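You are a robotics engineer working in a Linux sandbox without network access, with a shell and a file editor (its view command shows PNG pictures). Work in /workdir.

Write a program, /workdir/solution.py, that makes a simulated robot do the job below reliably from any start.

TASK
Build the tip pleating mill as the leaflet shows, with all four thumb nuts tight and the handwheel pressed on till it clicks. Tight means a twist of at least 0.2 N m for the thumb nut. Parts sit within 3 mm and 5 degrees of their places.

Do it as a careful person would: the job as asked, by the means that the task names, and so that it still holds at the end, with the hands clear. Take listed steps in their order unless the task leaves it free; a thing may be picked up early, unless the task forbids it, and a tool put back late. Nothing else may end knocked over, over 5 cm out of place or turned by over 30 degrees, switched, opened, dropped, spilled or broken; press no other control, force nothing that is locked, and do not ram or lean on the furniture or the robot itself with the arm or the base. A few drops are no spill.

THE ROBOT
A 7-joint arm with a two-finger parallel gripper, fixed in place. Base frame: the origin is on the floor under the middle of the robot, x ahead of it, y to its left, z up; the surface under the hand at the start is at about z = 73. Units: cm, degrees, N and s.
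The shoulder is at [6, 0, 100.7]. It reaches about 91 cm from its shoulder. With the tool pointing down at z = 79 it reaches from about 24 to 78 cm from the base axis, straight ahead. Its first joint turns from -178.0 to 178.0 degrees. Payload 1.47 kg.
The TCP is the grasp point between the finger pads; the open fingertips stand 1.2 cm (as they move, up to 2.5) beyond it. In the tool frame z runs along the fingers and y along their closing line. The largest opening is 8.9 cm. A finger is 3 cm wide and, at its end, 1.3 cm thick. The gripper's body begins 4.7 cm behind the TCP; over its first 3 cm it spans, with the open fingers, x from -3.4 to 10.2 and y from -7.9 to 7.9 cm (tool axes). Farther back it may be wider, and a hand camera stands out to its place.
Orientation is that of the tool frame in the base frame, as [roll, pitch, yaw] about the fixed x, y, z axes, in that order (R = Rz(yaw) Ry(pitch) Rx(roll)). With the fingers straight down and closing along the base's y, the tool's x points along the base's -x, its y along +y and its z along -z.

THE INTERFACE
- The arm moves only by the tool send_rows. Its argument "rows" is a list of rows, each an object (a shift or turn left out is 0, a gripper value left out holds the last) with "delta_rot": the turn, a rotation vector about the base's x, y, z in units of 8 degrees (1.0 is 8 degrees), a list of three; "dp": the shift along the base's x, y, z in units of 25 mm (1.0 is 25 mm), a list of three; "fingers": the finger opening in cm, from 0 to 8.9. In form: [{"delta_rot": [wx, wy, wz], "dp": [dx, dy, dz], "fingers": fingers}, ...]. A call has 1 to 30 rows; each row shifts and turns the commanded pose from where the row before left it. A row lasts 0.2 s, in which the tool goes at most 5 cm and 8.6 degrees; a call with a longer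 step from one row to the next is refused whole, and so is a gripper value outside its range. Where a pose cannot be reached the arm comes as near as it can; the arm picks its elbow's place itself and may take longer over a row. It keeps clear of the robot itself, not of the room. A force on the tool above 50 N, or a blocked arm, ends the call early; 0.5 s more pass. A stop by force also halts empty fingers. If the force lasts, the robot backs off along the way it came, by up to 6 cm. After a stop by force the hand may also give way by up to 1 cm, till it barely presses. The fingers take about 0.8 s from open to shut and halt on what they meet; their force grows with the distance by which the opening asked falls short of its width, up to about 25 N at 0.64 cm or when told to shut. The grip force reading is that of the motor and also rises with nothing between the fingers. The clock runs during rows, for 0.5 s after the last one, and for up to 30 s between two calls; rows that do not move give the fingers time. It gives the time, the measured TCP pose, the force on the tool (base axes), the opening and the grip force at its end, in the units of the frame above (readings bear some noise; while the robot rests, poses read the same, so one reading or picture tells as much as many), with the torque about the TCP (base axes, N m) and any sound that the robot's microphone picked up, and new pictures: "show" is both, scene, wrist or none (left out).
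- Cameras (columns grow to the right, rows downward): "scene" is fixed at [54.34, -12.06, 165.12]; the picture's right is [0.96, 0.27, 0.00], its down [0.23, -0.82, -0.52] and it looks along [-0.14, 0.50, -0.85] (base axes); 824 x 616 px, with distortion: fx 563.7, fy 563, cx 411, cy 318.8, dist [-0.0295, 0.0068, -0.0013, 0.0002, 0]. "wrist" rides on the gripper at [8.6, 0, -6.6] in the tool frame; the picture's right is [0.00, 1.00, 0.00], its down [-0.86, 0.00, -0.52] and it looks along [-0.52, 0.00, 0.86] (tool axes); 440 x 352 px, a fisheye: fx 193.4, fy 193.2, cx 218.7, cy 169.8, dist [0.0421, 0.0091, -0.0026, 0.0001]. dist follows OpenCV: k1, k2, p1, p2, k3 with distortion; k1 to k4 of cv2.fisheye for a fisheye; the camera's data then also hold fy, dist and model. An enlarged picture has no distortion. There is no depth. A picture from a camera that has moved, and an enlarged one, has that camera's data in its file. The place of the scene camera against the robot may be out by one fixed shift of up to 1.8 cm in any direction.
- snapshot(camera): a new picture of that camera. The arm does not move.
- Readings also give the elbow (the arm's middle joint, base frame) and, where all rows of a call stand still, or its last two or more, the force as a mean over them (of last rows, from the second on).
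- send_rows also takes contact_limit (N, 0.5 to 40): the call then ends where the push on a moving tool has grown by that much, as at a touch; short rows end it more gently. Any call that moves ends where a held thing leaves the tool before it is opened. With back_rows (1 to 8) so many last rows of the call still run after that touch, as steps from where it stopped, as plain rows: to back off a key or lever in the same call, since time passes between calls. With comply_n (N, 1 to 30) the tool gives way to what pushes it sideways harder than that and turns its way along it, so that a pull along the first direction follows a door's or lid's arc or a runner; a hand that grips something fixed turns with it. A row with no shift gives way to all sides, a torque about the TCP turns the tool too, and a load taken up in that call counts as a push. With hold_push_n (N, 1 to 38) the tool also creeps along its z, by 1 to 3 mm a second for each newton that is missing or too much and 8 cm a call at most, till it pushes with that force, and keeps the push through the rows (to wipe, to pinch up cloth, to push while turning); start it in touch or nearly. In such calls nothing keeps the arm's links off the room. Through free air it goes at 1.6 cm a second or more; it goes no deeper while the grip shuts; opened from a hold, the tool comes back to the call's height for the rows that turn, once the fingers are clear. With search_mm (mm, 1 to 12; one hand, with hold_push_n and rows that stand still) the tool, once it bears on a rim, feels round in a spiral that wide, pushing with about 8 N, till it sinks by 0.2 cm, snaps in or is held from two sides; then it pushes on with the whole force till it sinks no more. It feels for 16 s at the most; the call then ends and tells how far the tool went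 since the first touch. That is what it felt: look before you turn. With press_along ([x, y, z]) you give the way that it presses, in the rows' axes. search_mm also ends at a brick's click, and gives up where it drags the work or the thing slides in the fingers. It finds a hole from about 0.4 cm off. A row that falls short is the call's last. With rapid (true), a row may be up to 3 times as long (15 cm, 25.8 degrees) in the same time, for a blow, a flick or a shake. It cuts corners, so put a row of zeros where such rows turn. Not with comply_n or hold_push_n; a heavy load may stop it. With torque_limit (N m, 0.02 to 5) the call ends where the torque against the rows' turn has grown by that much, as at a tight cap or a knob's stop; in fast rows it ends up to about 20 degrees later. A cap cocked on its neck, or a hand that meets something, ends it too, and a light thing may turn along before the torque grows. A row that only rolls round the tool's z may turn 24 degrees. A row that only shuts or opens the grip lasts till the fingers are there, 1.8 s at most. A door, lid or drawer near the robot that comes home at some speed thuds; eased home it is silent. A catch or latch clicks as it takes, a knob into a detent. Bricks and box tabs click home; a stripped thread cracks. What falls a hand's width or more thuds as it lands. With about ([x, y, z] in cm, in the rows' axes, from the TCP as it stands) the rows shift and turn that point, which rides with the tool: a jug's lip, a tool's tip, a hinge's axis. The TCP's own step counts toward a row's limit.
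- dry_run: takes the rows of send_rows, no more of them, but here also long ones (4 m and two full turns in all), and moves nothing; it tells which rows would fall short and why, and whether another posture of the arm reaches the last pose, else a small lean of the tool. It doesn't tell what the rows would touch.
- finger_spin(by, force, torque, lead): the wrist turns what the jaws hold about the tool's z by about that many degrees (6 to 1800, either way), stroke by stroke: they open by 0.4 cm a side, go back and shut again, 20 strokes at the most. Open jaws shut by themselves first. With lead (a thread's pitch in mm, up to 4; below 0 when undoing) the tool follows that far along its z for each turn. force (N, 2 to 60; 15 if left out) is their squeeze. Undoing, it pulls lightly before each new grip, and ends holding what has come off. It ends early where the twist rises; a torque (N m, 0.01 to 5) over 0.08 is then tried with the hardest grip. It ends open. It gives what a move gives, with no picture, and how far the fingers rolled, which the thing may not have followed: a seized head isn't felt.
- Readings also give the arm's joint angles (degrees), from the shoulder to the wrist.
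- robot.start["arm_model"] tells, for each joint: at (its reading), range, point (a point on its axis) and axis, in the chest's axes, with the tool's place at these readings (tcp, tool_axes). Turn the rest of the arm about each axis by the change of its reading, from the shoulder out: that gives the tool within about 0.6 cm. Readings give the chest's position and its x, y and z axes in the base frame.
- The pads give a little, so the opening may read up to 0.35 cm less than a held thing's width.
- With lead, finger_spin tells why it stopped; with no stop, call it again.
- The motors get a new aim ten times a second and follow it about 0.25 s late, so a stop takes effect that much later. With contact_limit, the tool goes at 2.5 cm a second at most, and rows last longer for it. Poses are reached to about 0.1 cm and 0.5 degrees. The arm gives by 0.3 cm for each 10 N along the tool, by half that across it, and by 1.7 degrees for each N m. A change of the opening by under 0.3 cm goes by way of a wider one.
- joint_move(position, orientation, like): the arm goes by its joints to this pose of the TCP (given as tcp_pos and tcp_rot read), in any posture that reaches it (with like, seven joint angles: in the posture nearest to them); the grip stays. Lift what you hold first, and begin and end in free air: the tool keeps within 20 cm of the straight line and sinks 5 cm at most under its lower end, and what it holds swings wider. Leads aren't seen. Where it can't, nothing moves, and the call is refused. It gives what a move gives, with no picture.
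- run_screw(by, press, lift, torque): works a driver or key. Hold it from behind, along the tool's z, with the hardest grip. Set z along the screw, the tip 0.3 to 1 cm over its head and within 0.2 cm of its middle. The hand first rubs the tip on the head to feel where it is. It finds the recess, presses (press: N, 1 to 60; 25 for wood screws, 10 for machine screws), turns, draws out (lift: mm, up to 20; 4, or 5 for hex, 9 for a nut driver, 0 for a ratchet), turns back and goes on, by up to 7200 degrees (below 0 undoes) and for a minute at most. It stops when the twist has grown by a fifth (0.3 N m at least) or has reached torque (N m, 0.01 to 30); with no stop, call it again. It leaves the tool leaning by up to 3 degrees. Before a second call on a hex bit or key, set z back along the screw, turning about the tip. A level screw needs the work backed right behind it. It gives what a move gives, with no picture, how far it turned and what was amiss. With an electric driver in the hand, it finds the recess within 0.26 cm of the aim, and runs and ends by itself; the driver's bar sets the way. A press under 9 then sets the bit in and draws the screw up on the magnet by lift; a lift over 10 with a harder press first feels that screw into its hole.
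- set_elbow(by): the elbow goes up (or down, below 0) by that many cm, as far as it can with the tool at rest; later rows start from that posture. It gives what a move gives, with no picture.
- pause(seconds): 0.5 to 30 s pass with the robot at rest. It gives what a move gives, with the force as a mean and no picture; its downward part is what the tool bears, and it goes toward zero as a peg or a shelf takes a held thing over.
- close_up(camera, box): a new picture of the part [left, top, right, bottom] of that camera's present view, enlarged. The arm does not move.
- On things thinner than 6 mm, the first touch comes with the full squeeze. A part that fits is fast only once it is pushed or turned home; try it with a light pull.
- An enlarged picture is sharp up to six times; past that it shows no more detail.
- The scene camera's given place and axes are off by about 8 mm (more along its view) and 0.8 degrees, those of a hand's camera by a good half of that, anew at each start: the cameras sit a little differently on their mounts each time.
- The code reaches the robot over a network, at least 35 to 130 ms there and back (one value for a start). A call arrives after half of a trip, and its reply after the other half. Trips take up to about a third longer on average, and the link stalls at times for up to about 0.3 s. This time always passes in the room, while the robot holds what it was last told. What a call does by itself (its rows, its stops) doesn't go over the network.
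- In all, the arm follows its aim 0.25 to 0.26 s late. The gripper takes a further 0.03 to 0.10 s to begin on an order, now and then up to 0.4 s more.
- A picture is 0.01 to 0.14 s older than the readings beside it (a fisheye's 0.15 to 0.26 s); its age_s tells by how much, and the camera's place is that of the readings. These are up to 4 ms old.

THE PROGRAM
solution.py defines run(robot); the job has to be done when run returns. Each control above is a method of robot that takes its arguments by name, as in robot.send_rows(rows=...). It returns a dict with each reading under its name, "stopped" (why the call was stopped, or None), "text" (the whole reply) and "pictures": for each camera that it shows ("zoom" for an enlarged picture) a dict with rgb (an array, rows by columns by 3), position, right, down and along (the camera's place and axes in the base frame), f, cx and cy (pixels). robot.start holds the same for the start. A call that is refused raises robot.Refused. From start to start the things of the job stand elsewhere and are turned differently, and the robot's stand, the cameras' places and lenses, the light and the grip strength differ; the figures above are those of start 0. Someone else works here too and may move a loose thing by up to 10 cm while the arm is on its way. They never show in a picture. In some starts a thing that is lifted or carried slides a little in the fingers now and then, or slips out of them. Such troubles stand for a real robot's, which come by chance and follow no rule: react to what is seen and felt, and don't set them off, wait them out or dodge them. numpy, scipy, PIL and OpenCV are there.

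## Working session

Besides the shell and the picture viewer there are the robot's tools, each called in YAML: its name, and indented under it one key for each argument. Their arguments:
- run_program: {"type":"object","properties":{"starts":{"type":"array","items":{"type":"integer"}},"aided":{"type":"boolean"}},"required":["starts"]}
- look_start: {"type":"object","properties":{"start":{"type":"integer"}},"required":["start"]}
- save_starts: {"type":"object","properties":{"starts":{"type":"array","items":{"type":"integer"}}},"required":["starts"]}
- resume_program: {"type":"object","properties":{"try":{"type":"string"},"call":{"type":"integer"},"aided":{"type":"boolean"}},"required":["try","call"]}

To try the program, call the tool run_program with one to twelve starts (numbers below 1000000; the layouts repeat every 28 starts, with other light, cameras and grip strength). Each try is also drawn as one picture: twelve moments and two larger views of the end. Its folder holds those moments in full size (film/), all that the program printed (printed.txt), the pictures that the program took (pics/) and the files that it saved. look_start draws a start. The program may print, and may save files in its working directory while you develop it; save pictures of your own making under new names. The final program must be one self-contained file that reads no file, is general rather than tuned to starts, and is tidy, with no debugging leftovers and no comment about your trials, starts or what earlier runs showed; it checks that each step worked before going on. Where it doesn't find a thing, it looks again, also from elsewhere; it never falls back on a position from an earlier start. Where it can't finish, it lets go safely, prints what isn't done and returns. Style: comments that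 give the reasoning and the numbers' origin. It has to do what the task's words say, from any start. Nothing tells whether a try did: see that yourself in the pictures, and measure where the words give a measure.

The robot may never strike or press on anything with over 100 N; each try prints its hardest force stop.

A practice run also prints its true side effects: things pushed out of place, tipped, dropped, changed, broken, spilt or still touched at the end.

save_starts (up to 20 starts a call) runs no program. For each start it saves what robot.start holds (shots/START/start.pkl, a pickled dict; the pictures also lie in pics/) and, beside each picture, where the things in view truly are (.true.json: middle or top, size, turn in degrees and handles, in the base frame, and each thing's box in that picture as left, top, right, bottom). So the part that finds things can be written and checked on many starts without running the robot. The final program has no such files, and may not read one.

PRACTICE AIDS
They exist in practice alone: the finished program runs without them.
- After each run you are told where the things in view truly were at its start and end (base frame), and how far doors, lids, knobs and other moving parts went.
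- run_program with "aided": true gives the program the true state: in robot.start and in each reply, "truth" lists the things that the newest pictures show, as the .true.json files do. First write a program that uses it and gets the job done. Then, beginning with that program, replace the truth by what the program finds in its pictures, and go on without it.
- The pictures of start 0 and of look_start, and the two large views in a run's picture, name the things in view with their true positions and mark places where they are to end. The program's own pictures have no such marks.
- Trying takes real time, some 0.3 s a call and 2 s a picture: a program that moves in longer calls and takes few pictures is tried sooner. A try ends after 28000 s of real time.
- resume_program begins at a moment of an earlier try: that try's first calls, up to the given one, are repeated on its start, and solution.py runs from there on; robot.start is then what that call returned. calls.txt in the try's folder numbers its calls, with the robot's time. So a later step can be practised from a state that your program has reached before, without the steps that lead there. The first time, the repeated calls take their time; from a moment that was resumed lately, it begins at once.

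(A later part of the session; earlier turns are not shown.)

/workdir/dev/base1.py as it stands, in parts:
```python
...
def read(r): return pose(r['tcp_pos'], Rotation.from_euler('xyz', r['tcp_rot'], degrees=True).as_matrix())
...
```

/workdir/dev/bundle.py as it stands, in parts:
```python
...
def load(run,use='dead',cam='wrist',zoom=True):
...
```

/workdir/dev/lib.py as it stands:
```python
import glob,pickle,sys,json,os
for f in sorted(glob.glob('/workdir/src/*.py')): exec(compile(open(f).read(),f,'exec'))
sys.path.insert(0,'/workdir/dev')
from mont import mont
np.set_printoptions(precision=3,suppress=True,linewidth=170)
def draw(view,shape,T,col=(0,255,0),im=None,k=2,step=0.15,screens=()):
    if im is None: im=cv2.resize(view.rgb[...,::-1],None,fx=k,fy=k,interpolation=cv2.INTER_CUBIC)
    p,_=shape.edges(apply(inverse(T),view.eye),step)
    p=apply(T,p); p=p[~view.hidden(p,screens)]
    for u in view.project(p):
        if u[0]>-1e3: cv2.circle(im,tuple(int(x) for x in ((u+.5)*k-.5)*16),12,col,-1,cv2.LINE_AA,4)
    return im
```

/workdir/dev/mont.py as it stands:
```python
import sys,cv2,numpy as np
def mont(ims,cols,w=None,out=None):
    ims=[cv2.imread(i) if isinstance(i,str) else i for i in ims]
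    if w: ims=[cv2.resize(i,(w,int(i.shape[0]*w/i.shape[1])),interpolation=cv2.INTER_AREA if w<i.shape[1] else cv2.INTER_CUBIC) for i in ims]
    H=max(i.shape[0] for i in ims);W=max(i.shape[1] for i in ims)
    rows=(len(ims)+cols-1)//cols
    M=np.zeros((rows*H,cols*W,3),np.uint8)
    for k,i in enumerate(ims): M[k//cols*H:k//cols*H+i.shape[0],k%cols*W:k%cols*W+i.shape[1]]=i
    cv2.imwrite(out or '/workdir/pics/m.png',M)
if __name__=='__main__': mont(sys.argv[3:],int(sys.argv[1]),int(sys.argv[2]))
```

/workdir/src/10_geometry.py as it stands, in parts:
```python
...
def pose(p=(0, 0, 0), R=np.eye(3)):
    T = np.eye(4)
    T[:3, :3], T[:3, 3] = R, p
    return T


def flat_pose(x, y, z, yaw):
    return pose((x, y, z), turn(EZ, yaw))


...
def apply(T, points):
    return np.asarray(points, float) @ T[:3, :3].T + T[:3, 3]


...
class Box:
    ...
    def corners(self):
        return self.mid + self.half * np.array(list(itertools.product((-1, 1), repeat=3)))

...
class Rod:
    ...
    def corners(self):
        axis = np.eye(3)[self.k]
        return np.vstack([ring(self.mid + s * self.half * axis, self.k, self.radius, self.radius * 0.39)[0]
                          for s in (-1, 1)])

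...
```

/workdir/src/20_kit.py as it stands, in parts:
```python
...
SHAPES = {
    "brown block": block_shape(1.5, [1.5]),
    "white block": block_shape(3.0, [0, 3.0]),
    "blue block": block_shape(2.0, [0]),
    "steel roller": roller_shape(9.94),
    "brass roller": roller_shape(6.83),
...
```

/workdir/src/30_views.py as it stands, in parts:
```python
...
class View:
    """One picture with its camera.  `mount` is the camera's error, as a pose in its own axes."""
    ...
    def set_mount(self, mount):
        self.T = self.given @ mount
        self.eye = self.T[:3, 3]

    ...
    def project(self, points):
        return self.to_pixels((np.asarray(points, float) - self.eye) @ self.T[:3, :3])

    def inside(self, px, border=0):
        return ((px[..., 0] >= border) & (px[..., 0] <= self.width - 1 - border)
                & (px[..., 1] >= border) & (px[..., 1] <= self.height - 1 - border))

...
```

View /workdir/pics/m.png

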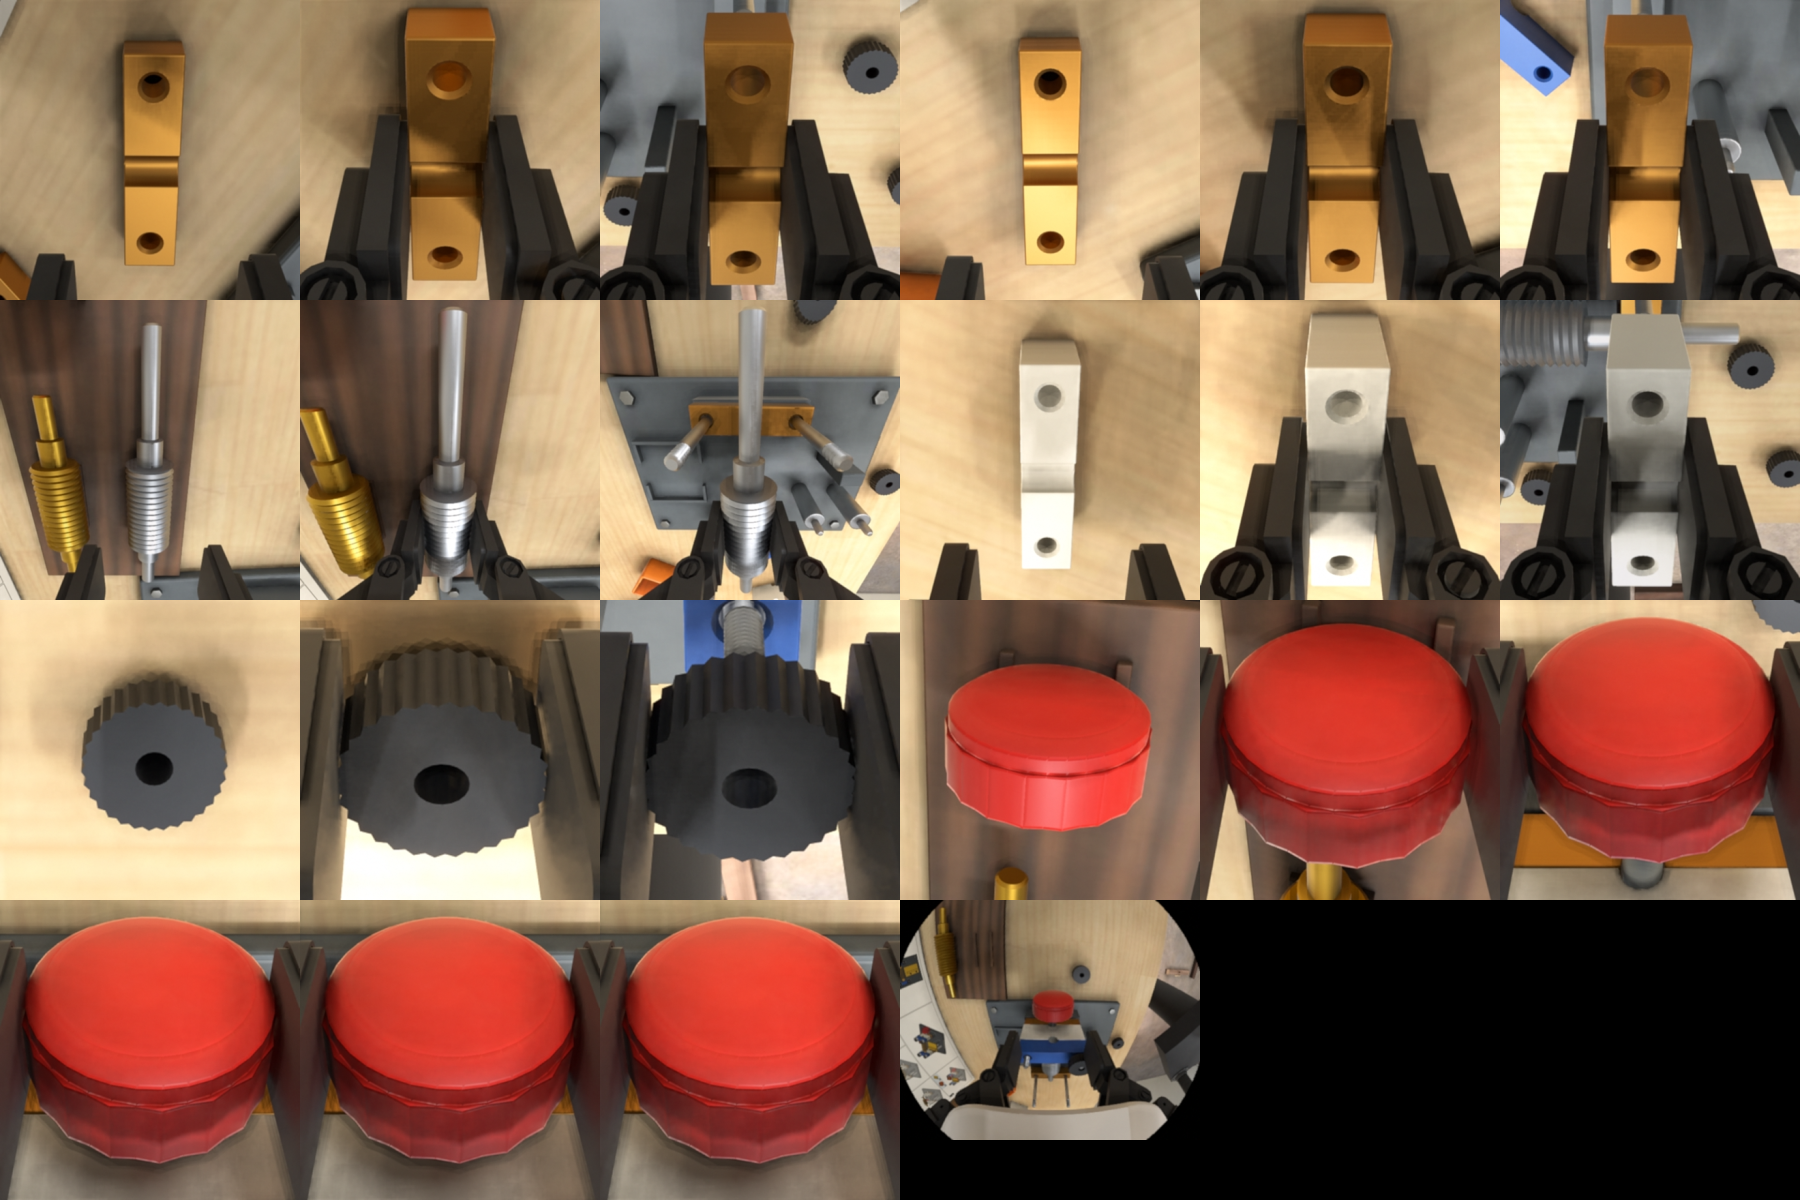

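```bash
cd /workdir; cat > dev/col.py <<'E'
exec(open('/workdir/dev/lib.py').read())
NAMES={'brown bearing block':'brown block','white bearing block':'white block','blue bearing block':'blue block'}
def true_pose(t):
    n=NAMES.get(t['name'],t['name']); c=np.array(t['centre'])
    if n not in SHAPES: return n,None
    if 'roller' in n: T=flat_pose(*c,t['yaw']-90)
    elif n=='handwheel': T=flat_pose(*c,t['yaw']+90)
    else: T=flat_pose(*c,t['yaw'])
    return n,T@pose(-SHAPES[n].mid)
def sil(v,sh,T):
    m=np.zeros((v.height,v.width),np.uint8)
    for s in sh.all: cv2.fillConvexPoly(m,cv2.convexHull((v.project(apply(T,s.corners()))*16).astype(np.int32)),1,shift=4)
    return m
def scene(i):
    s=pickle.load(open(f'/workdir/shots/{i}/start.pkl','rb')); v=View(s['pictures']['scene'])
    th=[(*true_pose(t),t['box']) for t in json.load(open(f'/workdir/shots/{i}/pics/000_scene.true.json'))['things']]
    th=[t for t in th if t[1] is not None]
    from scipy.optimize import least_squares
    def res(x):
        v.set_mount(pose(x[:3],cv2.Rodrigues(x[3:])[0])); r=[]
        for n,T,b in th:
            px=v.project(apply(T,SHAPES[n].corners)); r+=list((px.min(0)+px.max(0))/2+.5-(np.array(b[:2])+b[2:])/2)
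        return np.r_[r,x[:3]*.3]
    o=least_squares(res,np.zeros(6),loss='soft_l1'); res(o.x)
    return v,th,s
if __name__=='__main__':
  D={}
  for i in range(20):
    v,th,s=scene(i); L=np.log(cv2.GaussianBlur(v.rgb.astype('f4'),(0,0),.6)+6)
    F=np.dstack([L[...,0]-L[...,1],L[...,1]-L[...,2],L[...,1]])
    ring_=[]
    for n,T,b in th:
        if 'block' in n:
            m=sil(v,SHAPES[n],T); ring_.append(F[(cv2.dilate(m,np.ones((31,31)))>0)&(cv2.dilate(m,np.ones((15,15)))==0)])
    wood=np.median(np.vstack(ring_),0); D.setdefault('woodabs',[]).append(wood[None]); D.setdefault('wood',[]).append(np.vstack(ring_)[::20]-wood)
    for n,T,b in th:
        m=cv2.erode(sil(v,SHAPES[n],T),np.ones((3,3)))>0; D.setdefault(n,[]).append(F[m]-wood)
        if n=='steel roller':
            p=apply(T,np.array([[x,y,-1.5] for x in np.arange(8,14,.5) for y in (-2,2.0,2.5)])); px=v.project(p).round().astype(int); px=px[v.inside(px)]; D.setdefault('board',[]).append(F[px[:,1],px[:,0]]-wood)
  for k,x in D.items():
    X=np.vstack(x); print('%-13s'%k,*[np.percentile(X[:,j],[3,15,50,85,97]).round(2) for j in range(3)])
E
python3 dev/col.py
```

```text
woodabs       [0.11 0.14 0.16 0.2  0.23] [0.2  0.23 0.28 0.31 0.32] [4.89 4.99 5.09 5.17 5.3 ]
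wood          [-0.16 -0.02 -0.    0.02  0.03] [-0.27 -0.04 -0.    0.02  0.04] [-0.68 -0.15  0.    0.09  0.2 ]
brown block   [0.14 0.2  0.25 0.35 0.39] [0.23 0.39 0.53 0.79 0.94] [-1.24 -1.02 -0.73 -0.53 -0.29]
white block   [-0.16 -0.13 -0.11 -0.08 -0.05] [-0.26 -0.22 -0.19 -0.14 -0.11] [-0.43 -0.16  0.12  0.33  0.39]
blue block    [-0.77 -0.63 -0.54 -0.33 -0.15] [-0.92 -0.83 -0.79 -0.65 -0.43] [-1.25 -1.01 -0.63 -0.49 -0.42]
steel roller  [-0.2  -0.16 -0.13 -0.06 -0.01] [-0.34 -0.3  -0.24 -0.18 -0.11] [-1.11 -0.7  -0.46  0.03  0.33]
board         [0.05 0.08 0.11 0.14 0.15] [-0.14 -0.11 -0.07 -0.04 -0.01] [-1.13 -0.92 -0.76 -0.61 -0.54]
brass roller  [-0.02  0.07  0.14  0.21  0.31] [0.35 0.53 0.8  1.01 1.24] [-1.48 -1.12 -0.74 -0.24  0.18]
feed guide    [0.01 0.03 0.05 0.08 0.11] [0.54 0.68 0.9  1.13 1.46] [-0.51 -0.28 -0.05  0.09  0.17]
catch tray    [0.33 0.44 0.54 0.64 0.73] [0.29 0.44 0.75 1.11 1.38] [-1.31 -1.03 -0.74 -0.39 -0.21]
handwheel     [0.67 0.89 1.14 1.29 1.39] [-0.26 -0.2  -0.07  0.01  0.06] [-1.82 -1.54 -1.24 -0.92 -0.67]
thumb nut     [-0.19 -0.17 -0.13 -0.03  0.03] [-0.35 -0.31 -0.26 -0.11 -0.01] [-1.78 -1.48 -1.13 -0.87 -0.76]
```

```bash
cd /workdir; ls; ls src dev runs; wc -l src/* dev/*.py; cat src/10_geometry.py src/20_kit.py
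```

```text
dev
pics
runs
shots
solution.py
src
start0
dev:
b1.pkl
b1.py
b2.pkl
b3.py
base0.py
base1.py
bundle.py
col.py
exp1.py
exp2.py
exp3.py
exp4.py
exp5.py
g1.py
lib.py
mont.py
ortho0.py

runs:
002_start0
003_start0
004_start0
005_start0
006_start0
007_start0
008_start0
009_start0
010_start0

src:
10_geometry.py
20_kit.py
30_views.py
40_arm.py
  193 src/10_geometry.py
   87 src/20_kit.py
  146 src/30_views.py
  148 src/40_arm.py
   11 dev/b1.py
   30 dev/b3.py
   28 dev/base0.py
   31 dev/base1.py
   60 dev/bundle.py
   41 dev/col.py
   16 dev/exp1.py
   39 dev/exp2.py
   23 dev/exp3.py
   41 dev/exp4.py
   67 dev/exp5.py
   17 dev/g1.py
   12 dev/lib.py
   10 dev/mont.py
   18 dev/ortho0.py
 1018 total
import itertools

import cv2
import numpy as np
from scipy.spatial.transform import Rotation

# ----------------------------------------------------------------------------
# Poses and solids.  Lengths are in cm; a pose is a 4 x 4 matrix.
# ----------------------------------------------------------------------------
EX, EY, EZ = np.eye(3)


def unit(v):
    return v / np.maximum(np.linalg.norm(v, axis=-1, keepdims=True), 1e-12)


def turn(axis, degrees):
    return cv2.Rodrigues(np.radians(degrees) * unit(np.asarray(axis, float)))[0]


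def turn_vector(R):
    """The rotation vector of R, in degrees."""
    return Rotation.from_matrix(R).as_rotvec(degrees=True)


def pose(p=(0, 0, 0), R=np.eye(3)):
    T = np.eye(4)
    T[:3, :3], T[:3, 3] = R, p
    return T


def flat_pose(x, y, z, yaw):
    return pose((x, y, z), turn(EZ, yaw))


def inverse(T):
    return pose(-T[:3, :3].T @ T[:3, 3], T[:3, :3].T)


def apply(T, points):
    return np.asarray(points, float) @ T[:3, :3].T + T[:3, 3]


def shifted(T, by):
    return pose(T[:3, 3] + by, T[:3, :3])


def bearing(v):
    return float(np.degrees(np.arctan2(v[1], v[0])))


def heading(degrees):
    return np.array([np.cos(np.radians(degrees)), np.sin(np.radians(degrees)), 0.0])


def wrap(degrees):
    return (degrees + 180.0) % 360.0 - 180.0


def angle_between(a, b):
    return float(np.degrees(np.arccos(np.clip(unit(a) @ unit(b), -1, 1))))


class Box:
    """A box between two corners, along the axes of its owner."""

    def __init__(self, lo, hi):
        lo, hi = np.minimum(lo, hi).astype(float), np.maximum(lo, hi).astype(float)
        self.mid, self.half = (lo + hi) / 2, (hi - lo) / 2

    def distance(self, p):
        d = np.abs(p - self.mid) - self.half
        return np.linalg.norm(np.maximum(d, 0), axis=-1) + np.minimum(d.max(-1), 0)

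    def hides(self, eye, p, grow):
        """Which of the sight lines from eye to the points p pass through it."""
        d = p - eye
        d = np.where(np.abs(d) < 1e-9, 1e-9, d)
        a, b = (self.mid - self.half - grow - eye) / d, (self.mid + self.half + grow - eye) / d
        return np.maximum(np.minimum(a, b).max(-1), 0) < np.minimum(np.maximum(a, b).min(-1), 1)

    def corners(self):
        return self.mid + self.half * np.array(list(itertools.product((-1, 1), repeat=3)))

    def edges(self, eye, step):
        out = []
        for k in range(3):
            i, j = (k + 1) % 3, (k + 2) % 3
            for si, sj in itertools.product((-1, 1), repeat=2):
                a = self.mid.copy()
                a[i] += si * self.half[i]
                a[j] += sj * self.half[j]
                if si * (eye[i] - a[i]) > 0 or sj * (eye[j] - a[j]) > 0:
                    along = np.eye(3)[k] * self.half[k]
                    out.append(line(a - along, a + along, step))
        return out


class Rod:
    """A cylinder along axis 0, 1 or 2 of its owner, from lo to hi on that axis."""

    def __init__(self, axis, at, radius, lo, hi):
        self.k, self.others = axis, [i for i in range(3) if i != axis]
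        self.radius, self.half = radius, abs(hi - lo) / 2
        self.mid = np.zeros(3)
        self.mid[self.others], self.mid[axis] = at, (lo + hi) / 2

    def distance(self, p):
        q = p - self.mid
        a, b = np.linalg.norm(q[..., self.others], axis=-1) - self.radius, np.abs(q[..., self.k]) - self.half
        return np.hypot(np.maximum(a, 0), np.maximum(b, 0)) + np.minimum(np.maximum(a, b), 0)

    def hides(self, eye, p, grow):
        o, d = eye - self.mid, p - eye
        d = np.where(np.abs(d) < 1e-9, 1e-9, d)
        o2, d2 = o[self.others], d[:, self.others]
        a, b = (d2 * d2).sum(1), d2 @ o2
        disc = b * b - a * (o2 @ o2 - (self.radius + grow) ** 2)
        root = np.sqrt(np.maximum(disc, 0))
        s, t = (-self.half - grow - o[self.k]) / d[:, self.k], (self.half + grow - o[self.k]) / d[:, self.k]
        enter = np.maximum(np.maximum((-b - root) / a, np.minimum(s, t)), 0)
        leave = np.minimum(np.minimum((-b + root) / a, np.maximum(s, t)), 1)
        return (disc > 0) & (enter < leave)

    def corners(self):
        axis = np.eye(3)[self.k]
        return np.vstack([ring(self.mid + s * self.half * axis, self.k, self.radius, self.radius * 0.39)[0]
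                          for s in (-1, 1)])

    def edges(self, eye, step):
        axis, o = np.eye(3)[self.k], eye - self.mid
        across = o - o[self.k] * axis
        far = np.linalg.norm(across)
        out = []
        for s in (-1, 1):
            centre = self.mid + s * self.half * axis
            p, t = ring(centre, self.k, self.radius, step)
            seen = (((eye - p) * (p - centre)).sum(1) > 0) | (s * o[self.k] > self.half)
            out.append((p[seen], t[seen]))
            if far > self.radius * 1.05:
                c = self.radius / far
                side = self.radius * (c * unit(across) + s * np.sqrt(1 - c * c) * np.cross(axis, unit(across)))
                out.append(line(self.mid + side - self.half * axis, self.mid + side + self.half * axis, step))
        return out


def line(a, b, step):
    """Points along a straight edge, and their tangents."""
    a, b = np.asarray(a, float), np.asarray(b, float)
    n = max(1, int(round(np.linalg.norm(b - a) / step)))
    return a + np.outer((np.arange(n) + 0.5) / n, b - a), np.tile(unit(b - a), (n, 1))


def ring(centre, axis, radius, step):
    """Points along a round edge, and their tangents."""
    n = max(12, int(round(2 * np.pi * radius / step)))
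    a = 2 * np.pi * np.arange(n) / n
    u, v = np.eye(3)[(axis + 1) % 3], np.eye(3)[(axis + 2) % 3]
    return (centre + radius * (np.outer(np.cos(a), u) + np.outer(np.sin(a), v)),
            np.outer(-np.sin(a), u) + np.outer(np.cos(a), v))


class Shape:
    """A thing as solids, less its grooves, with the rims of its holes.

    A rim is (centre, axis, side, radius): it lies in the face that looks along
    side * axis.  Solids in `plain` hide and block, but have no edges to be fitted.
    """

    def __init__(self, solids, rims=(), grooves=(), plain=()):
        self.solids, self.rims, self.grooves = list(solids), list(rims), list(grooves)
        self.all = self.solids + list(plain)
        self.corners = np.vstack([s.corners() for s in self.all])
        self.mid = (self.corners.min(0) + self.corners.max(0)) / 2
        self.size = np.linalg.norm(self.corners - self.mid, axis=1).max()

    def distance(self, p):
        return np.min([s.distance(p) for s in self.all], axis=0)

    def hides(self, eye, p, grow):
        return np.any([s.hides(eye, p, grow) for s in self.all], axis=0)

    def edges(self, eye, step):
        """Points and tangents of the edges that are seen from eye (own axes)."""
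        out = [e for s in self.solids for e in s.edges(eye, step)]
        for centre, axis, side, radius in self.rims:
            if side * unit(eye - centre)[axis] > 0.25:
                out.append(ring(np.array(centre, float), axis, radius, step / 2))
        p, t = np.vstack([e[0] for e in out]), np.vstack([e[1] for e in out])
        keep = ~self.hides(eye, p, -0.01)
        for groove in self.grooves:
            keep &= groove.distance(p) > 0.1
        return p[keep], t[keep]


# ----------------------------------------------------------------------------
# The kit and the hand.  All sizes were measured in enlarged pictures from
# several sides.  The mill's axes: z up from the bench, x along the rollers
# toward the handwheel, y from the feed guide toward the catch tray.
# ----------------------------------------------------------------------------
SIDES = (-1, 1)
STUD_X, STUD_Y, STUD_TOP = 5.6, 2.8, 11.35
PLATE_TOP, PLINTH_TOP, POST_TOP, PIN_TOP = 1.2, 3.6, 6.05, 7.15
STUDS = [(i * STUD_X, j * STUD_Y) for j in SIDES[::-1] for i in SIDES]
POSTS = [(-1.9, -5.2), (-1.9, -8.8)]
SHAFT_END = 10.0

BASE = Shape(
    [Box((-7.95, -11.45, 0), (7.95, 10.95, PLATE_TOP)), Box((1.42, -7.78, PLATE_TOP), (2.38, -6.22, POST_TOP))]
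    + [Box((s * 4.53, -3.96, PLATE_TOP), (s * 6.67, 3.96, PLINTH_TOP)) for s in SIDES]
    + [Box((s * 2.96, 4.28, PLATE_TOP), (s * 3.24, 10.12, 1.88)) for s in SIDES]
    + [Box((s * 1.0, y, PLATE_TOP), (s * 2.96, y + 0.28, 1.88)) for s in SIDES for y in (4.28, 9.84)]
    + [Rod(2, at, 0.29, PLINTH_TOP, STUD_TOP) for at in STUDS]
    + [Rod(2, at, 0.79, PLATE_TOP, POST_TOP) for at in POSTS]
    + [Rod(2, at, 0.29, POST_TOP, PIN_TOP) for at in POSTS])
BOARD = Shape([Box((-11.5, -6, 0), (11.5, 6, 0.73))])


def block_shape(height, groove_heights):
    """A bearing block along y, standing on z = 0, with its two holes and its half bearings."""
    return Shape([Box((-0.89, -3.79, 0), (0.89, 3.79, height))],
                 rims=[((0, s * STUD_Y, z), 2, side, 0.34) for s in SIDES for z, side in ((0.1, -1), (height - 0.1, 1))],
                 grooves=[Rod(0, (0, z), 0.53, -1, 1) for z in groove_heights])


def roller_shape(right_end):
    return Shape([Rod(0, (0, 0), 1.5, -3, 3), Rod(0, (0, 0), 0.8, -4.5, 4.5), Rod(0, (0, 0), 0.49, -6.83, right_end)])


SHAPES = {
    "brown block": block_shape(1.5, [1.5]),
    "white block": block_shape(3.0, [0, 3.0]),
    "blue block": block_shape(2.0, [0]),
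    "steel roller": roller_shape(9.94),
    "brass roller": roller_shape(6.83),
    "thumb nut": Shape([Rod(2, (0, 0), 1.27, 0.38, 1.5)], rims=[((0, 0, 1.5), 2, 1, 0.33)],
                       plain=[Rod(2, (0, 0), 0.7, 0, 0.38)]),
    "handwheel": Shape([Rod(0, (0, 0), 2.49, 0, 1.38), Rod(0, (0, 0), 2.41, 1.38, 1.78)],
                       rims=[((0, 0, 0), 0, -1, 0.67)], plain=[Rod(0, (0, 0), 1.7, 1.78, 2.08)]),
    "catch tray": Shape([Box((s * 2.77, -2.2, 0), (s * 2.51, 2.2, 3)) for s in SIDES]
                        + [Box((-2.5, s * 2.47, 0), (2.5, s * 2.21, 3)) for s in SIDES],
                        plain=[Box((-2.6, -2.3, 0), (2.6, 2.3, 0.25))]),
    "feed guide": Shape([Box((-2.8, -4.2, 0), (2.8, 4.2, 0.48)), Box((-1.09, -4.2, 0.48), (-0.31, 2.96, 2.07))],
                        rims=[((-1.92, y, 0.48), 2, 1, 0.4) for y in (1.0, -2.6)]),
}

# The hand camera's place in the tool frame, as the pictures' data give it.
CAMERA = pose((8.63, 0, -6.62), np.column_stack([EY, unit(np.array([-0.8562, 0, -0.5167])),
                                                 unit(np.array([-0.5167, 0, 0.8562]))]))


def tip_length(opening):
    """How far the fingertips stand beyond the TCP: they swing on 5.5 cm links (fitted to touches of the bench)."""
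    return np.sqrt(5.5 ** 2 - (opening / 2 - 0.9) ** 2) - 2.98


def finger_solids(opening):
    h, tip = opening / 2, tip_length(opening)
    out = []
    for s in SIDES:
        out += [Box((-1.55, s * h, tip - 4.7), (1.55, s * (h + 0.75), tip)),                  # pad
                Box((-0.85, s * (h + 0.7), tip - 4.7), (0.85, s * (h + 1.4), tip - 1.0)),     # its backing
                Box((-1.45, s * min(h + 0.2, 3.0), -4.7), (1.45, s * (h + 1.6), tip - 4.0)),  # inner link
                Box((-1.1, s * (h + 1.4), -4.9), (1.1, s * (h + 3.3), min(tip - 4.9, -3.0)))]  # knuckle
    return out


HAND_BODY = [Box((-2.9, -5.3, -7.5), (2.9, 5.3, -4.7)), Box((-3.9, -5.3, -16), (3.9, 5.3, -7.5)),
             Box((-0.7, -8.7, -9.5), (0.7, 8.7, -4.7)), Box((-5.8, -1.8, -12.5), (-3, 1.8, -7.5)),
             Box((-4.6, -4.6, -30), (4.6, 4.6, -16))]
CAMERA_BODY = [Box((7.5, -1.4, -10.5), (11.2, 1.4, -6.4)), Box((3, -0.7, -13.5), (8.5, 0.7, -8.8))]


def hand_shape(opening):
    return Shape(finger_solids(opening) + HAND_BODY + CAMERA_BODY)


def hand_screen(opening):
    """What of the hand stands in the hand camera's view."""
    return Shape(finger_solids(opening) + HAND_BODY[:3])
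```

```bash
cd /workdir; cat src/30_views.py src/40_arm.py
```

```text
# ----------------------------------------------------------------------------
# Pictures, and fitting shapes to their edges
# ----------------------------------------------------------------------------
class View:
    """One picture with its camera.  `mount` is the camera's error, as a pose in its own axes."""

    def __init__(self, picture, mount=np.eye(4), hand=None):
        self.rgb = np.ascontiguousarray(picture["rgb"])
        self.height, self.width = self.rgb.shape[:2]
        axes = np.column_stack([picture["right"], picture["down"], picture["along"]])
        self.given = pose(picture["position"], Rotation.from_matrix(axes).as_matrix())
        self.f = np.array([picture["f"], picture.get("fy", picture["f"])])
        self.c = np.array([picture["cx"], picture["cy"]])
        self.dist, self.model = picture.get("dist"), picture.get("model")
        self.hand = hand        # (shape, pose) of the gripper, which hides things
        self.smooth = None
        self.set_mount(mount)

    def set_mount(self, mount):
        self.T = self.given @ mount
        self.eye = self.T[:3, 3]

    def to_pixels(self, q):
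        """Pixels of points given in the camera's axes; far outside where they can't be seen."""
        if self.model == "fisheye":
            r = np.maximum(np.hypot(q[..., 0], q[..., 1]), 1e-9)
            a = np.arctan2(r, q[..., 2])
            bent = a * np.polyval([*self.dist[::-1], 1], a * a)
            m, seen = q[..., :2] * (bent / r)[..., None], a < 1.05    # the lens' circle ends at 60 degrees
        else:
            m = q[..., :2] / np.maximum(q[..., 2:], 1e-3)
            r2 = (m * m).sum(-1)
            seen = (q[..., 2] > 0.5) & (r2 < 6)
            if self.model == "radial":
                k1, k2, p1, p2, k3 = self.dist
                x, y = m[..., 0], m[..., 1]
                seen &= r2 < 1.5
                m = m * (1 + r2 * (k1 + r2 * (k2 + r2 * k3)))[..., None] + np.stack(
                    [2 * p1 * x * y + p2 * (r2 + 2 * x * x), p1 * (r2 + 2 * y * y) + 2 * p2 * x * y], -1)
        return np.where(seen[..., None], m * self.f + self.c, -1e4)

    def project(self, points):
        return self.to_pixels((np.asarray(points, float) - self.eye) @ self.T[:3, :3])

    def inside(self, px, border=0):
        return ((px[..., 0] >= border) & (px[..., 0] <= self.width - 1 - border)
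                & (px[..., 1] >= border) & (px[..., 1] <= self.height - 1 - border))

    def hidden(self, points, screens=()):
        """Which points lie behind the gripper or one of the (shape, pose) screens."""
        out = np.zeros(len(points), bool)
        for shape, T in [*screens, *([self.hand] if self.hand else [])]:
            back = inverse(T)
            out |= shape.hides(apply(back, self.eye), apply(back, points), 0.03)
        return out

    def colours(self, px):
        if self.smooth is None:
            self.smooth = cv2.GaussianBlur(self.rgb.astype(np.float32), (0, 0), 0.7)
        px = px.astype(np.float32)
        return cv2.remap(self.smooth, px[..., 0], px[..., 1], cv2.INTER_LINEAR, borderMode=cv2.BORDER_REPLICATE)


class Edges:
    """The edges of a posed shape in one view, and the colour steps found across them."""
    KEPT = 5        # steps kept for each point

    def __init__(self, view, shape, T, reach, screens=(), step=0.3):
        self.view = view
        local, tangent = shape.edges(apply(inverse(T), view.eye), step)
        p = apply(T, local)
        px = view.project(p)
        keep = view.inside(px, 4) & ~view.hidden(p, screens)
        self.p, self.px, tangent = p[keep], px[keep], tangent[keep] @ T[:3, :3].T
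        self.count = len(self.p)
        if not self.count:
            return
        along = view.project(self.p + 0.01 * tangent) - self.px
        self.scale = view.f[0] / np.linalg.norm(self.p - view.eye, axis=1)          # pixels per cm
        # An edge that is seen end on crowds its points together; they count for less.
        self.share = np.minimum(np.linalg.norm(along, axis=1) / (0.01 * self.scale), 1)
        along = unit(along)
        self.normal = along[:, ::-1] * [1, -1]
        n = int(np.clip(reach * self.scale.mean(), 4, 50))
        across = np.arange(-n - 1, n + 2)
        grid = self.px[:, None] + across[None, :, None] * self.normal[:, None]
        profile = np.mean([view.colours(grid + s * along[:, None]) for s in (-1.5, 0, 1.5)], axis=0)
        # A step counts by its size against the brightness, so that dark faces count too.
        slope = np.linalg.norm(profile[:, 2:] - profile[:, :-2], axis=2)
        slope /= np.sqrt(profile[:, 1:-1].mean(axis=(1, 2))[:, None] + 20)
        a, b, c = slope[:, :-2], slope[:, 1:-1], slope[:, 2:]
        peak = (b >= a) & (b > c) & (b > 0.3)
        offset = across[2:-2] + np.where(peak, (a - c) / np.minimum(2 * (a - 2 * b + c), -1e-6), 0)
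        strength = np.where(peak, b / (b + 1.5), 0)
        best = np.argsort(-strength * np.exp(-(offset / n) ** 2), axis=1)[:, :self.KEPT]
        self.offset, self.strength = np.take_along_axis(offset, best, 1), np.take_along_axis(strength, best, 1)

    def rates(self, moves):
        """How fast each point crosses its edge (pixels) with each of the small moves."""
        return np.column_stack([((self.view.project(self.p + 1e-3 * apply(m, self.p)) - self.px)
                                 * self.normal).sum(1) * 1e3 for m in moves])

    def support(self, spread=0.05):
        """0 to 1: how well the edges lie on steps of the picture."""
        sigma = np.maximum(spread * self.scale, 1.0)
        near = (self.strength * np.exp(-0.5 * (self.offset / sigma[:, None]) ** 2)).max(1)
        return float(np.average(near, weights=self.share))


def settle_edges(edges, rates, wide, narrow, stiffness, at=0.0):
    """The amounts of some small moves that bring edges onto their steps.

    Each point is drawn to the steps near it, and `near` shrinks from wide to
    narrow (cm).  stiffness holds each amount toward -at.
    """
    J = np.vstack(rates)
    offset, strength, scale, share = (np.concatenate([getattr(e, k) for e in edges])
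                                      for k in ("offset", "strength", "scale", "share"))
    x = np.zeros(J.shape[1])
    for spread in np.geomspace(wide, narrow, 14):
        sigma = np.maximum(spread * scale, 0.9)
        gap = offset - (J @ x)[:, None]
        w = strength * np.exp(-0.5 * (gap / sigma[:, None]) ** 2)
        total = w.sum(1)
        pull, weight = (w * gap).sum(1) / (total + 1e-9), share * total / (total + 0.3) / sigma ** 2
        x += np.linalg.solve(J.T @ (J * weight[:, None]) + np.diag(stiffness), J.T @ (weight * pull) - stiffness * (x + at))
    return x


def slide(direction):
    """The small move of one cm along a direction."""
    return pose(direction, np.zeros((3, 3)))


def swing(axis, about):
    """The small move of one radian about an axis through a point."""
    W = np.cross(np.eye(3), axis)
    return pose(-W @ about, W)


def moved(T, moves, amounts):
    m = sum(a * m for a, m in zip(amounts, moves))
    R = cv2.Rodrigues(np.array([m[2, 1], m[0, 2], m[1, 0]]))[0]
    return pose(T[:3, 3] + apply(m, T[:3, 3]), R @ T[:3, :3])


# ----------------------------------------------------------------------------
# The arm
# ----------------------------------------------------------------------------
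def pointing_down(azimuth):
    """The tool's axes with the fingers down and the camera toward that bearing."""
    x = heading(azimuth)
    return np.column_stack([x, np.cross(-EZ, x), -EZ])


class Arm:
    """Sends poses as rows, keeps track of the commanded pose, and takes pictures."""
    ROW_CM, ROW_DEGREES = 2.5, 8.0      # the rows' units
    SPIN_LIMIT = 160.0                  # the last joint ends at 175 degrees

    def __init__(self, robot):
        self.robot = robot
        self.mount = np.eye(4)          # the hand camera's mounting error, once it is known
        self.note(robot.start)
        self.aim = self.tool.copy()
        model = robot.start["arm_model"]
        shoulder, _, _, elbow, _, wrist, flange = np.array(model["point"])
        self.shoulder = shoulder + robot.start["chest position"]
        self.stretch = np.linalg.norm(elbow - shoulder) + np.linalg.norm(wrist - elbow)
        z = np.array(model["axis"][6])
        self.hand_length = (np.array(model["tcp"]) - wrist) @ z
        self.wrist_offset = np.linalg.norm(np.cross(flange - wrist, z))

    def note(self, reply):
        self.reply = reply
        self.tool = pose(reply["tcp_pos"], Rotation.from_euler("xyz", reply["tcp_rot"], degrees=True).as_matrix())
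        self.opening = reply["opening"]
        self.force = np.array(reply.get("mean force", reply["contact_force"]))

    def slack(self, T):
        """By how much the arm could stretch further at pose T (cm); below 0 it is out of reach."""
        z = T[:3, 2]
        back = self.shoulder - (T[:3, 3] - self.hand_length * z)
        along = back @ z
        return self.stretch - np.hypot(along, np.linalg.norm(back - along * z) - self.wrist_offset)

    def unfold(self, T):
        """A pose as bearing, radius and height from the shoulder, lean (2), and spin of the last joint."""
        d = T[:3, 3] - self.shoulder
        R = turn(EZ, -bearing(d)) @ T[:3, :3]
        lean = unit(np.cross(-EZ, R[:, 2])) * angle_between(-EZ, R[:, 2])
        upright = Rotation.from_rotvec(-lean, degrees=True).as_matrix() @ R
        return np.array([bearing(d), np.hypot(d[0], d[1]), d[2], lean[0], lean[1], bearing(upright[:, 0])])

    def fold(self, q):
        R = turn(EZ, q[0]) @ Rotation.from_rotvec([q[3], q[4], 0], degrees=True).as_matrix() @ pointing_down(q[5])
        return pose(self.shoulder + q[1] * heading(q[0]) + q[2] * EZ, R)

    def reaches(self, T, spare=0.7):
        q = self.unfold(T)
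        return self.slack(T) > spare and abs(q[5]) < self.SPIN_LIMIT and q[1] > 24

    def drawn_in(self, T, spare=0.7):
        """The pose, brought toward the shoulder as far as it takes to reach it."""
        inward = -unit((T[:3, 3] - self.shoulder) * [1, 1, 0])
        for _ in range(4):
            T = shifted(T, inward * max(0.0, spare - self.slack(T)))
        return T

    def arc(self, a, b, step=3.5):
        """Poses from a to b round the shoulder, never turning the last joint through its stop."""
        qa, qb = self.unfold(a), self.unfold(b)
        if np.allclose(a, self.aim):
            last_joint = -self.reply["joint angles"][6]
            qa[5] = last_joint + wrap(qa[5] - last_joint)
        d = qb - qa
        length = np.linalg.norm([np.radians(d[0]) * max(qa[1], qb[1]), d[1], d[2]])
        angle = abs(d[0] + d[5]) + np.hypot(d[3], d[4]) + np.radians(abs(d[0])) * np.hypot(qa[3], qa[4])
        n = int(np.ceil(max(length / step, angle / 7.5, 1)))
        return [self.drawn_in(self.fold(qa + d * (i + 1) / n), 0.3) for i in range(n)]

    @staticmethod
    def straight(a, b, step=3.5, degrees=7.5):
        w = turn_vector(b[:3, :3] @ a[:3, :3].T)
        n = int(np.ceil(max(np.linalg.norm(b[:3, 3] - a[:3, 3]) / step, np.linalg.norm(w) / degrees, 1)))
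        return [pose(a[:3, 3] + t * (b[:3, 3] - a[:3, 3]),
                     Rotation.from_rotvec(t * w, degrees=True).as_matrix() @ a[:3, :3])
                for t in np.arange(1, n + 1) / n]

    def rows(self, poses):
        rows, last = [], self.aim
        for T in poses:
            w = turn_vector(T[:3, :3] @ last[:3, :3].T)
            rows.append({"dp": ((T[:3, 3] - last[:3, 3]) / self.ROW_CM).tolist(),
                         "delta_rot": (w / self.ROW_DEGREES).tolist()})
            last = T
        return rows

    def follow(self, poses, fingers=None, rest=0, **options):
        """Go through the poses.  Returns why the arm stopped on the way, or None."""
        poses = list(poses) + [poses[-1]] * rest
        while poses:
            poses = self.straight(self.aim, poses[0], 4.8, 8.4) + poses[1:]
            part, poses = poses[:30], poses[30:]
            rows = self.rows(part)
            if fingers is not None:
                rows[0]["fingers"] = float(fingers)
            self.note(self.robot.send_rows(rows=rows, **options))
            self.track(part[-1])
            if self.reply["stopped"]:
                return self.reply["stopped"]
        return None

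    def track(self, wanted):
        """Update the commanded pose.  The arm scatters about it by 0.04 cm and 0.15 degrees,
        so a reading near it only nudges it; after a stop the reading is all there is."""
        off, w = self.tool[:3, 3] - wanted[:3, 3], turn_vector(self.tool[:3, :3] @ wanted[:3, :3].T)
        near = not self.reply["stopped"] and np.linalg.norm(off) < 0.3
        self.aim = pose(wanted[:3, 3] + (0.3 if near else 1) * off,
                        Rotation.from_rotvec(w * (0.2 if near and np.linalg.norm(w) < 0.8 else 1),
                                             degrees=True).as_matrix() @ wanted[:3, :3])

    def move(self, T, step=3.5, **options):
        return self.follow(self.straight(self.aim, T, step), **options)

    def grip(self, opening):
        self.note(self.robot.send_rows(rows=[{"fingers": float(opening)}]))
        return self.opening

    def wait(self, seconds=0.6):
        self.note(self.robot.pause(seconds=seconds))

    def view(self, picture):
        tool = View(picture).given @ inverse(CAMERA)
        view = View(picture, self.mount, (hand_screen(self.opening), tool))
        view.tool = tool
        return view

    def look(self):
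        """The hand camera's whole picture."""
        return self.view(self.robot.snapshot(camera="wrist")["pictures"]["wrist"])

    def look_at(self, points, margin=5):
        """An enlarged picture of the hand camera round some points; None if they are out of view."""
        lens = View(self.robot.start["pictures"]["wrist"])
        px = lens.to_pixels(apply(inverse(self.tool @ CAMERA @ self.mount), points))
        px = px[lens.inside(px, 2)]
        if len(px) < 0.5 * len(points):
            return None
        mid, half = (px.min(0) + px.max(0)) / 2, np.maximum((px.max(0) - px.min(0)) / 2 + margin, 30)
        box = np.concatenate([np.maximum(mid - half, 0), np.minimum(mid + half, [lens.width, lens.height])])
        return self.view(self.robot.close_up(camera="wrist", box=box.tolist())["pictures"]["zoom"])
```

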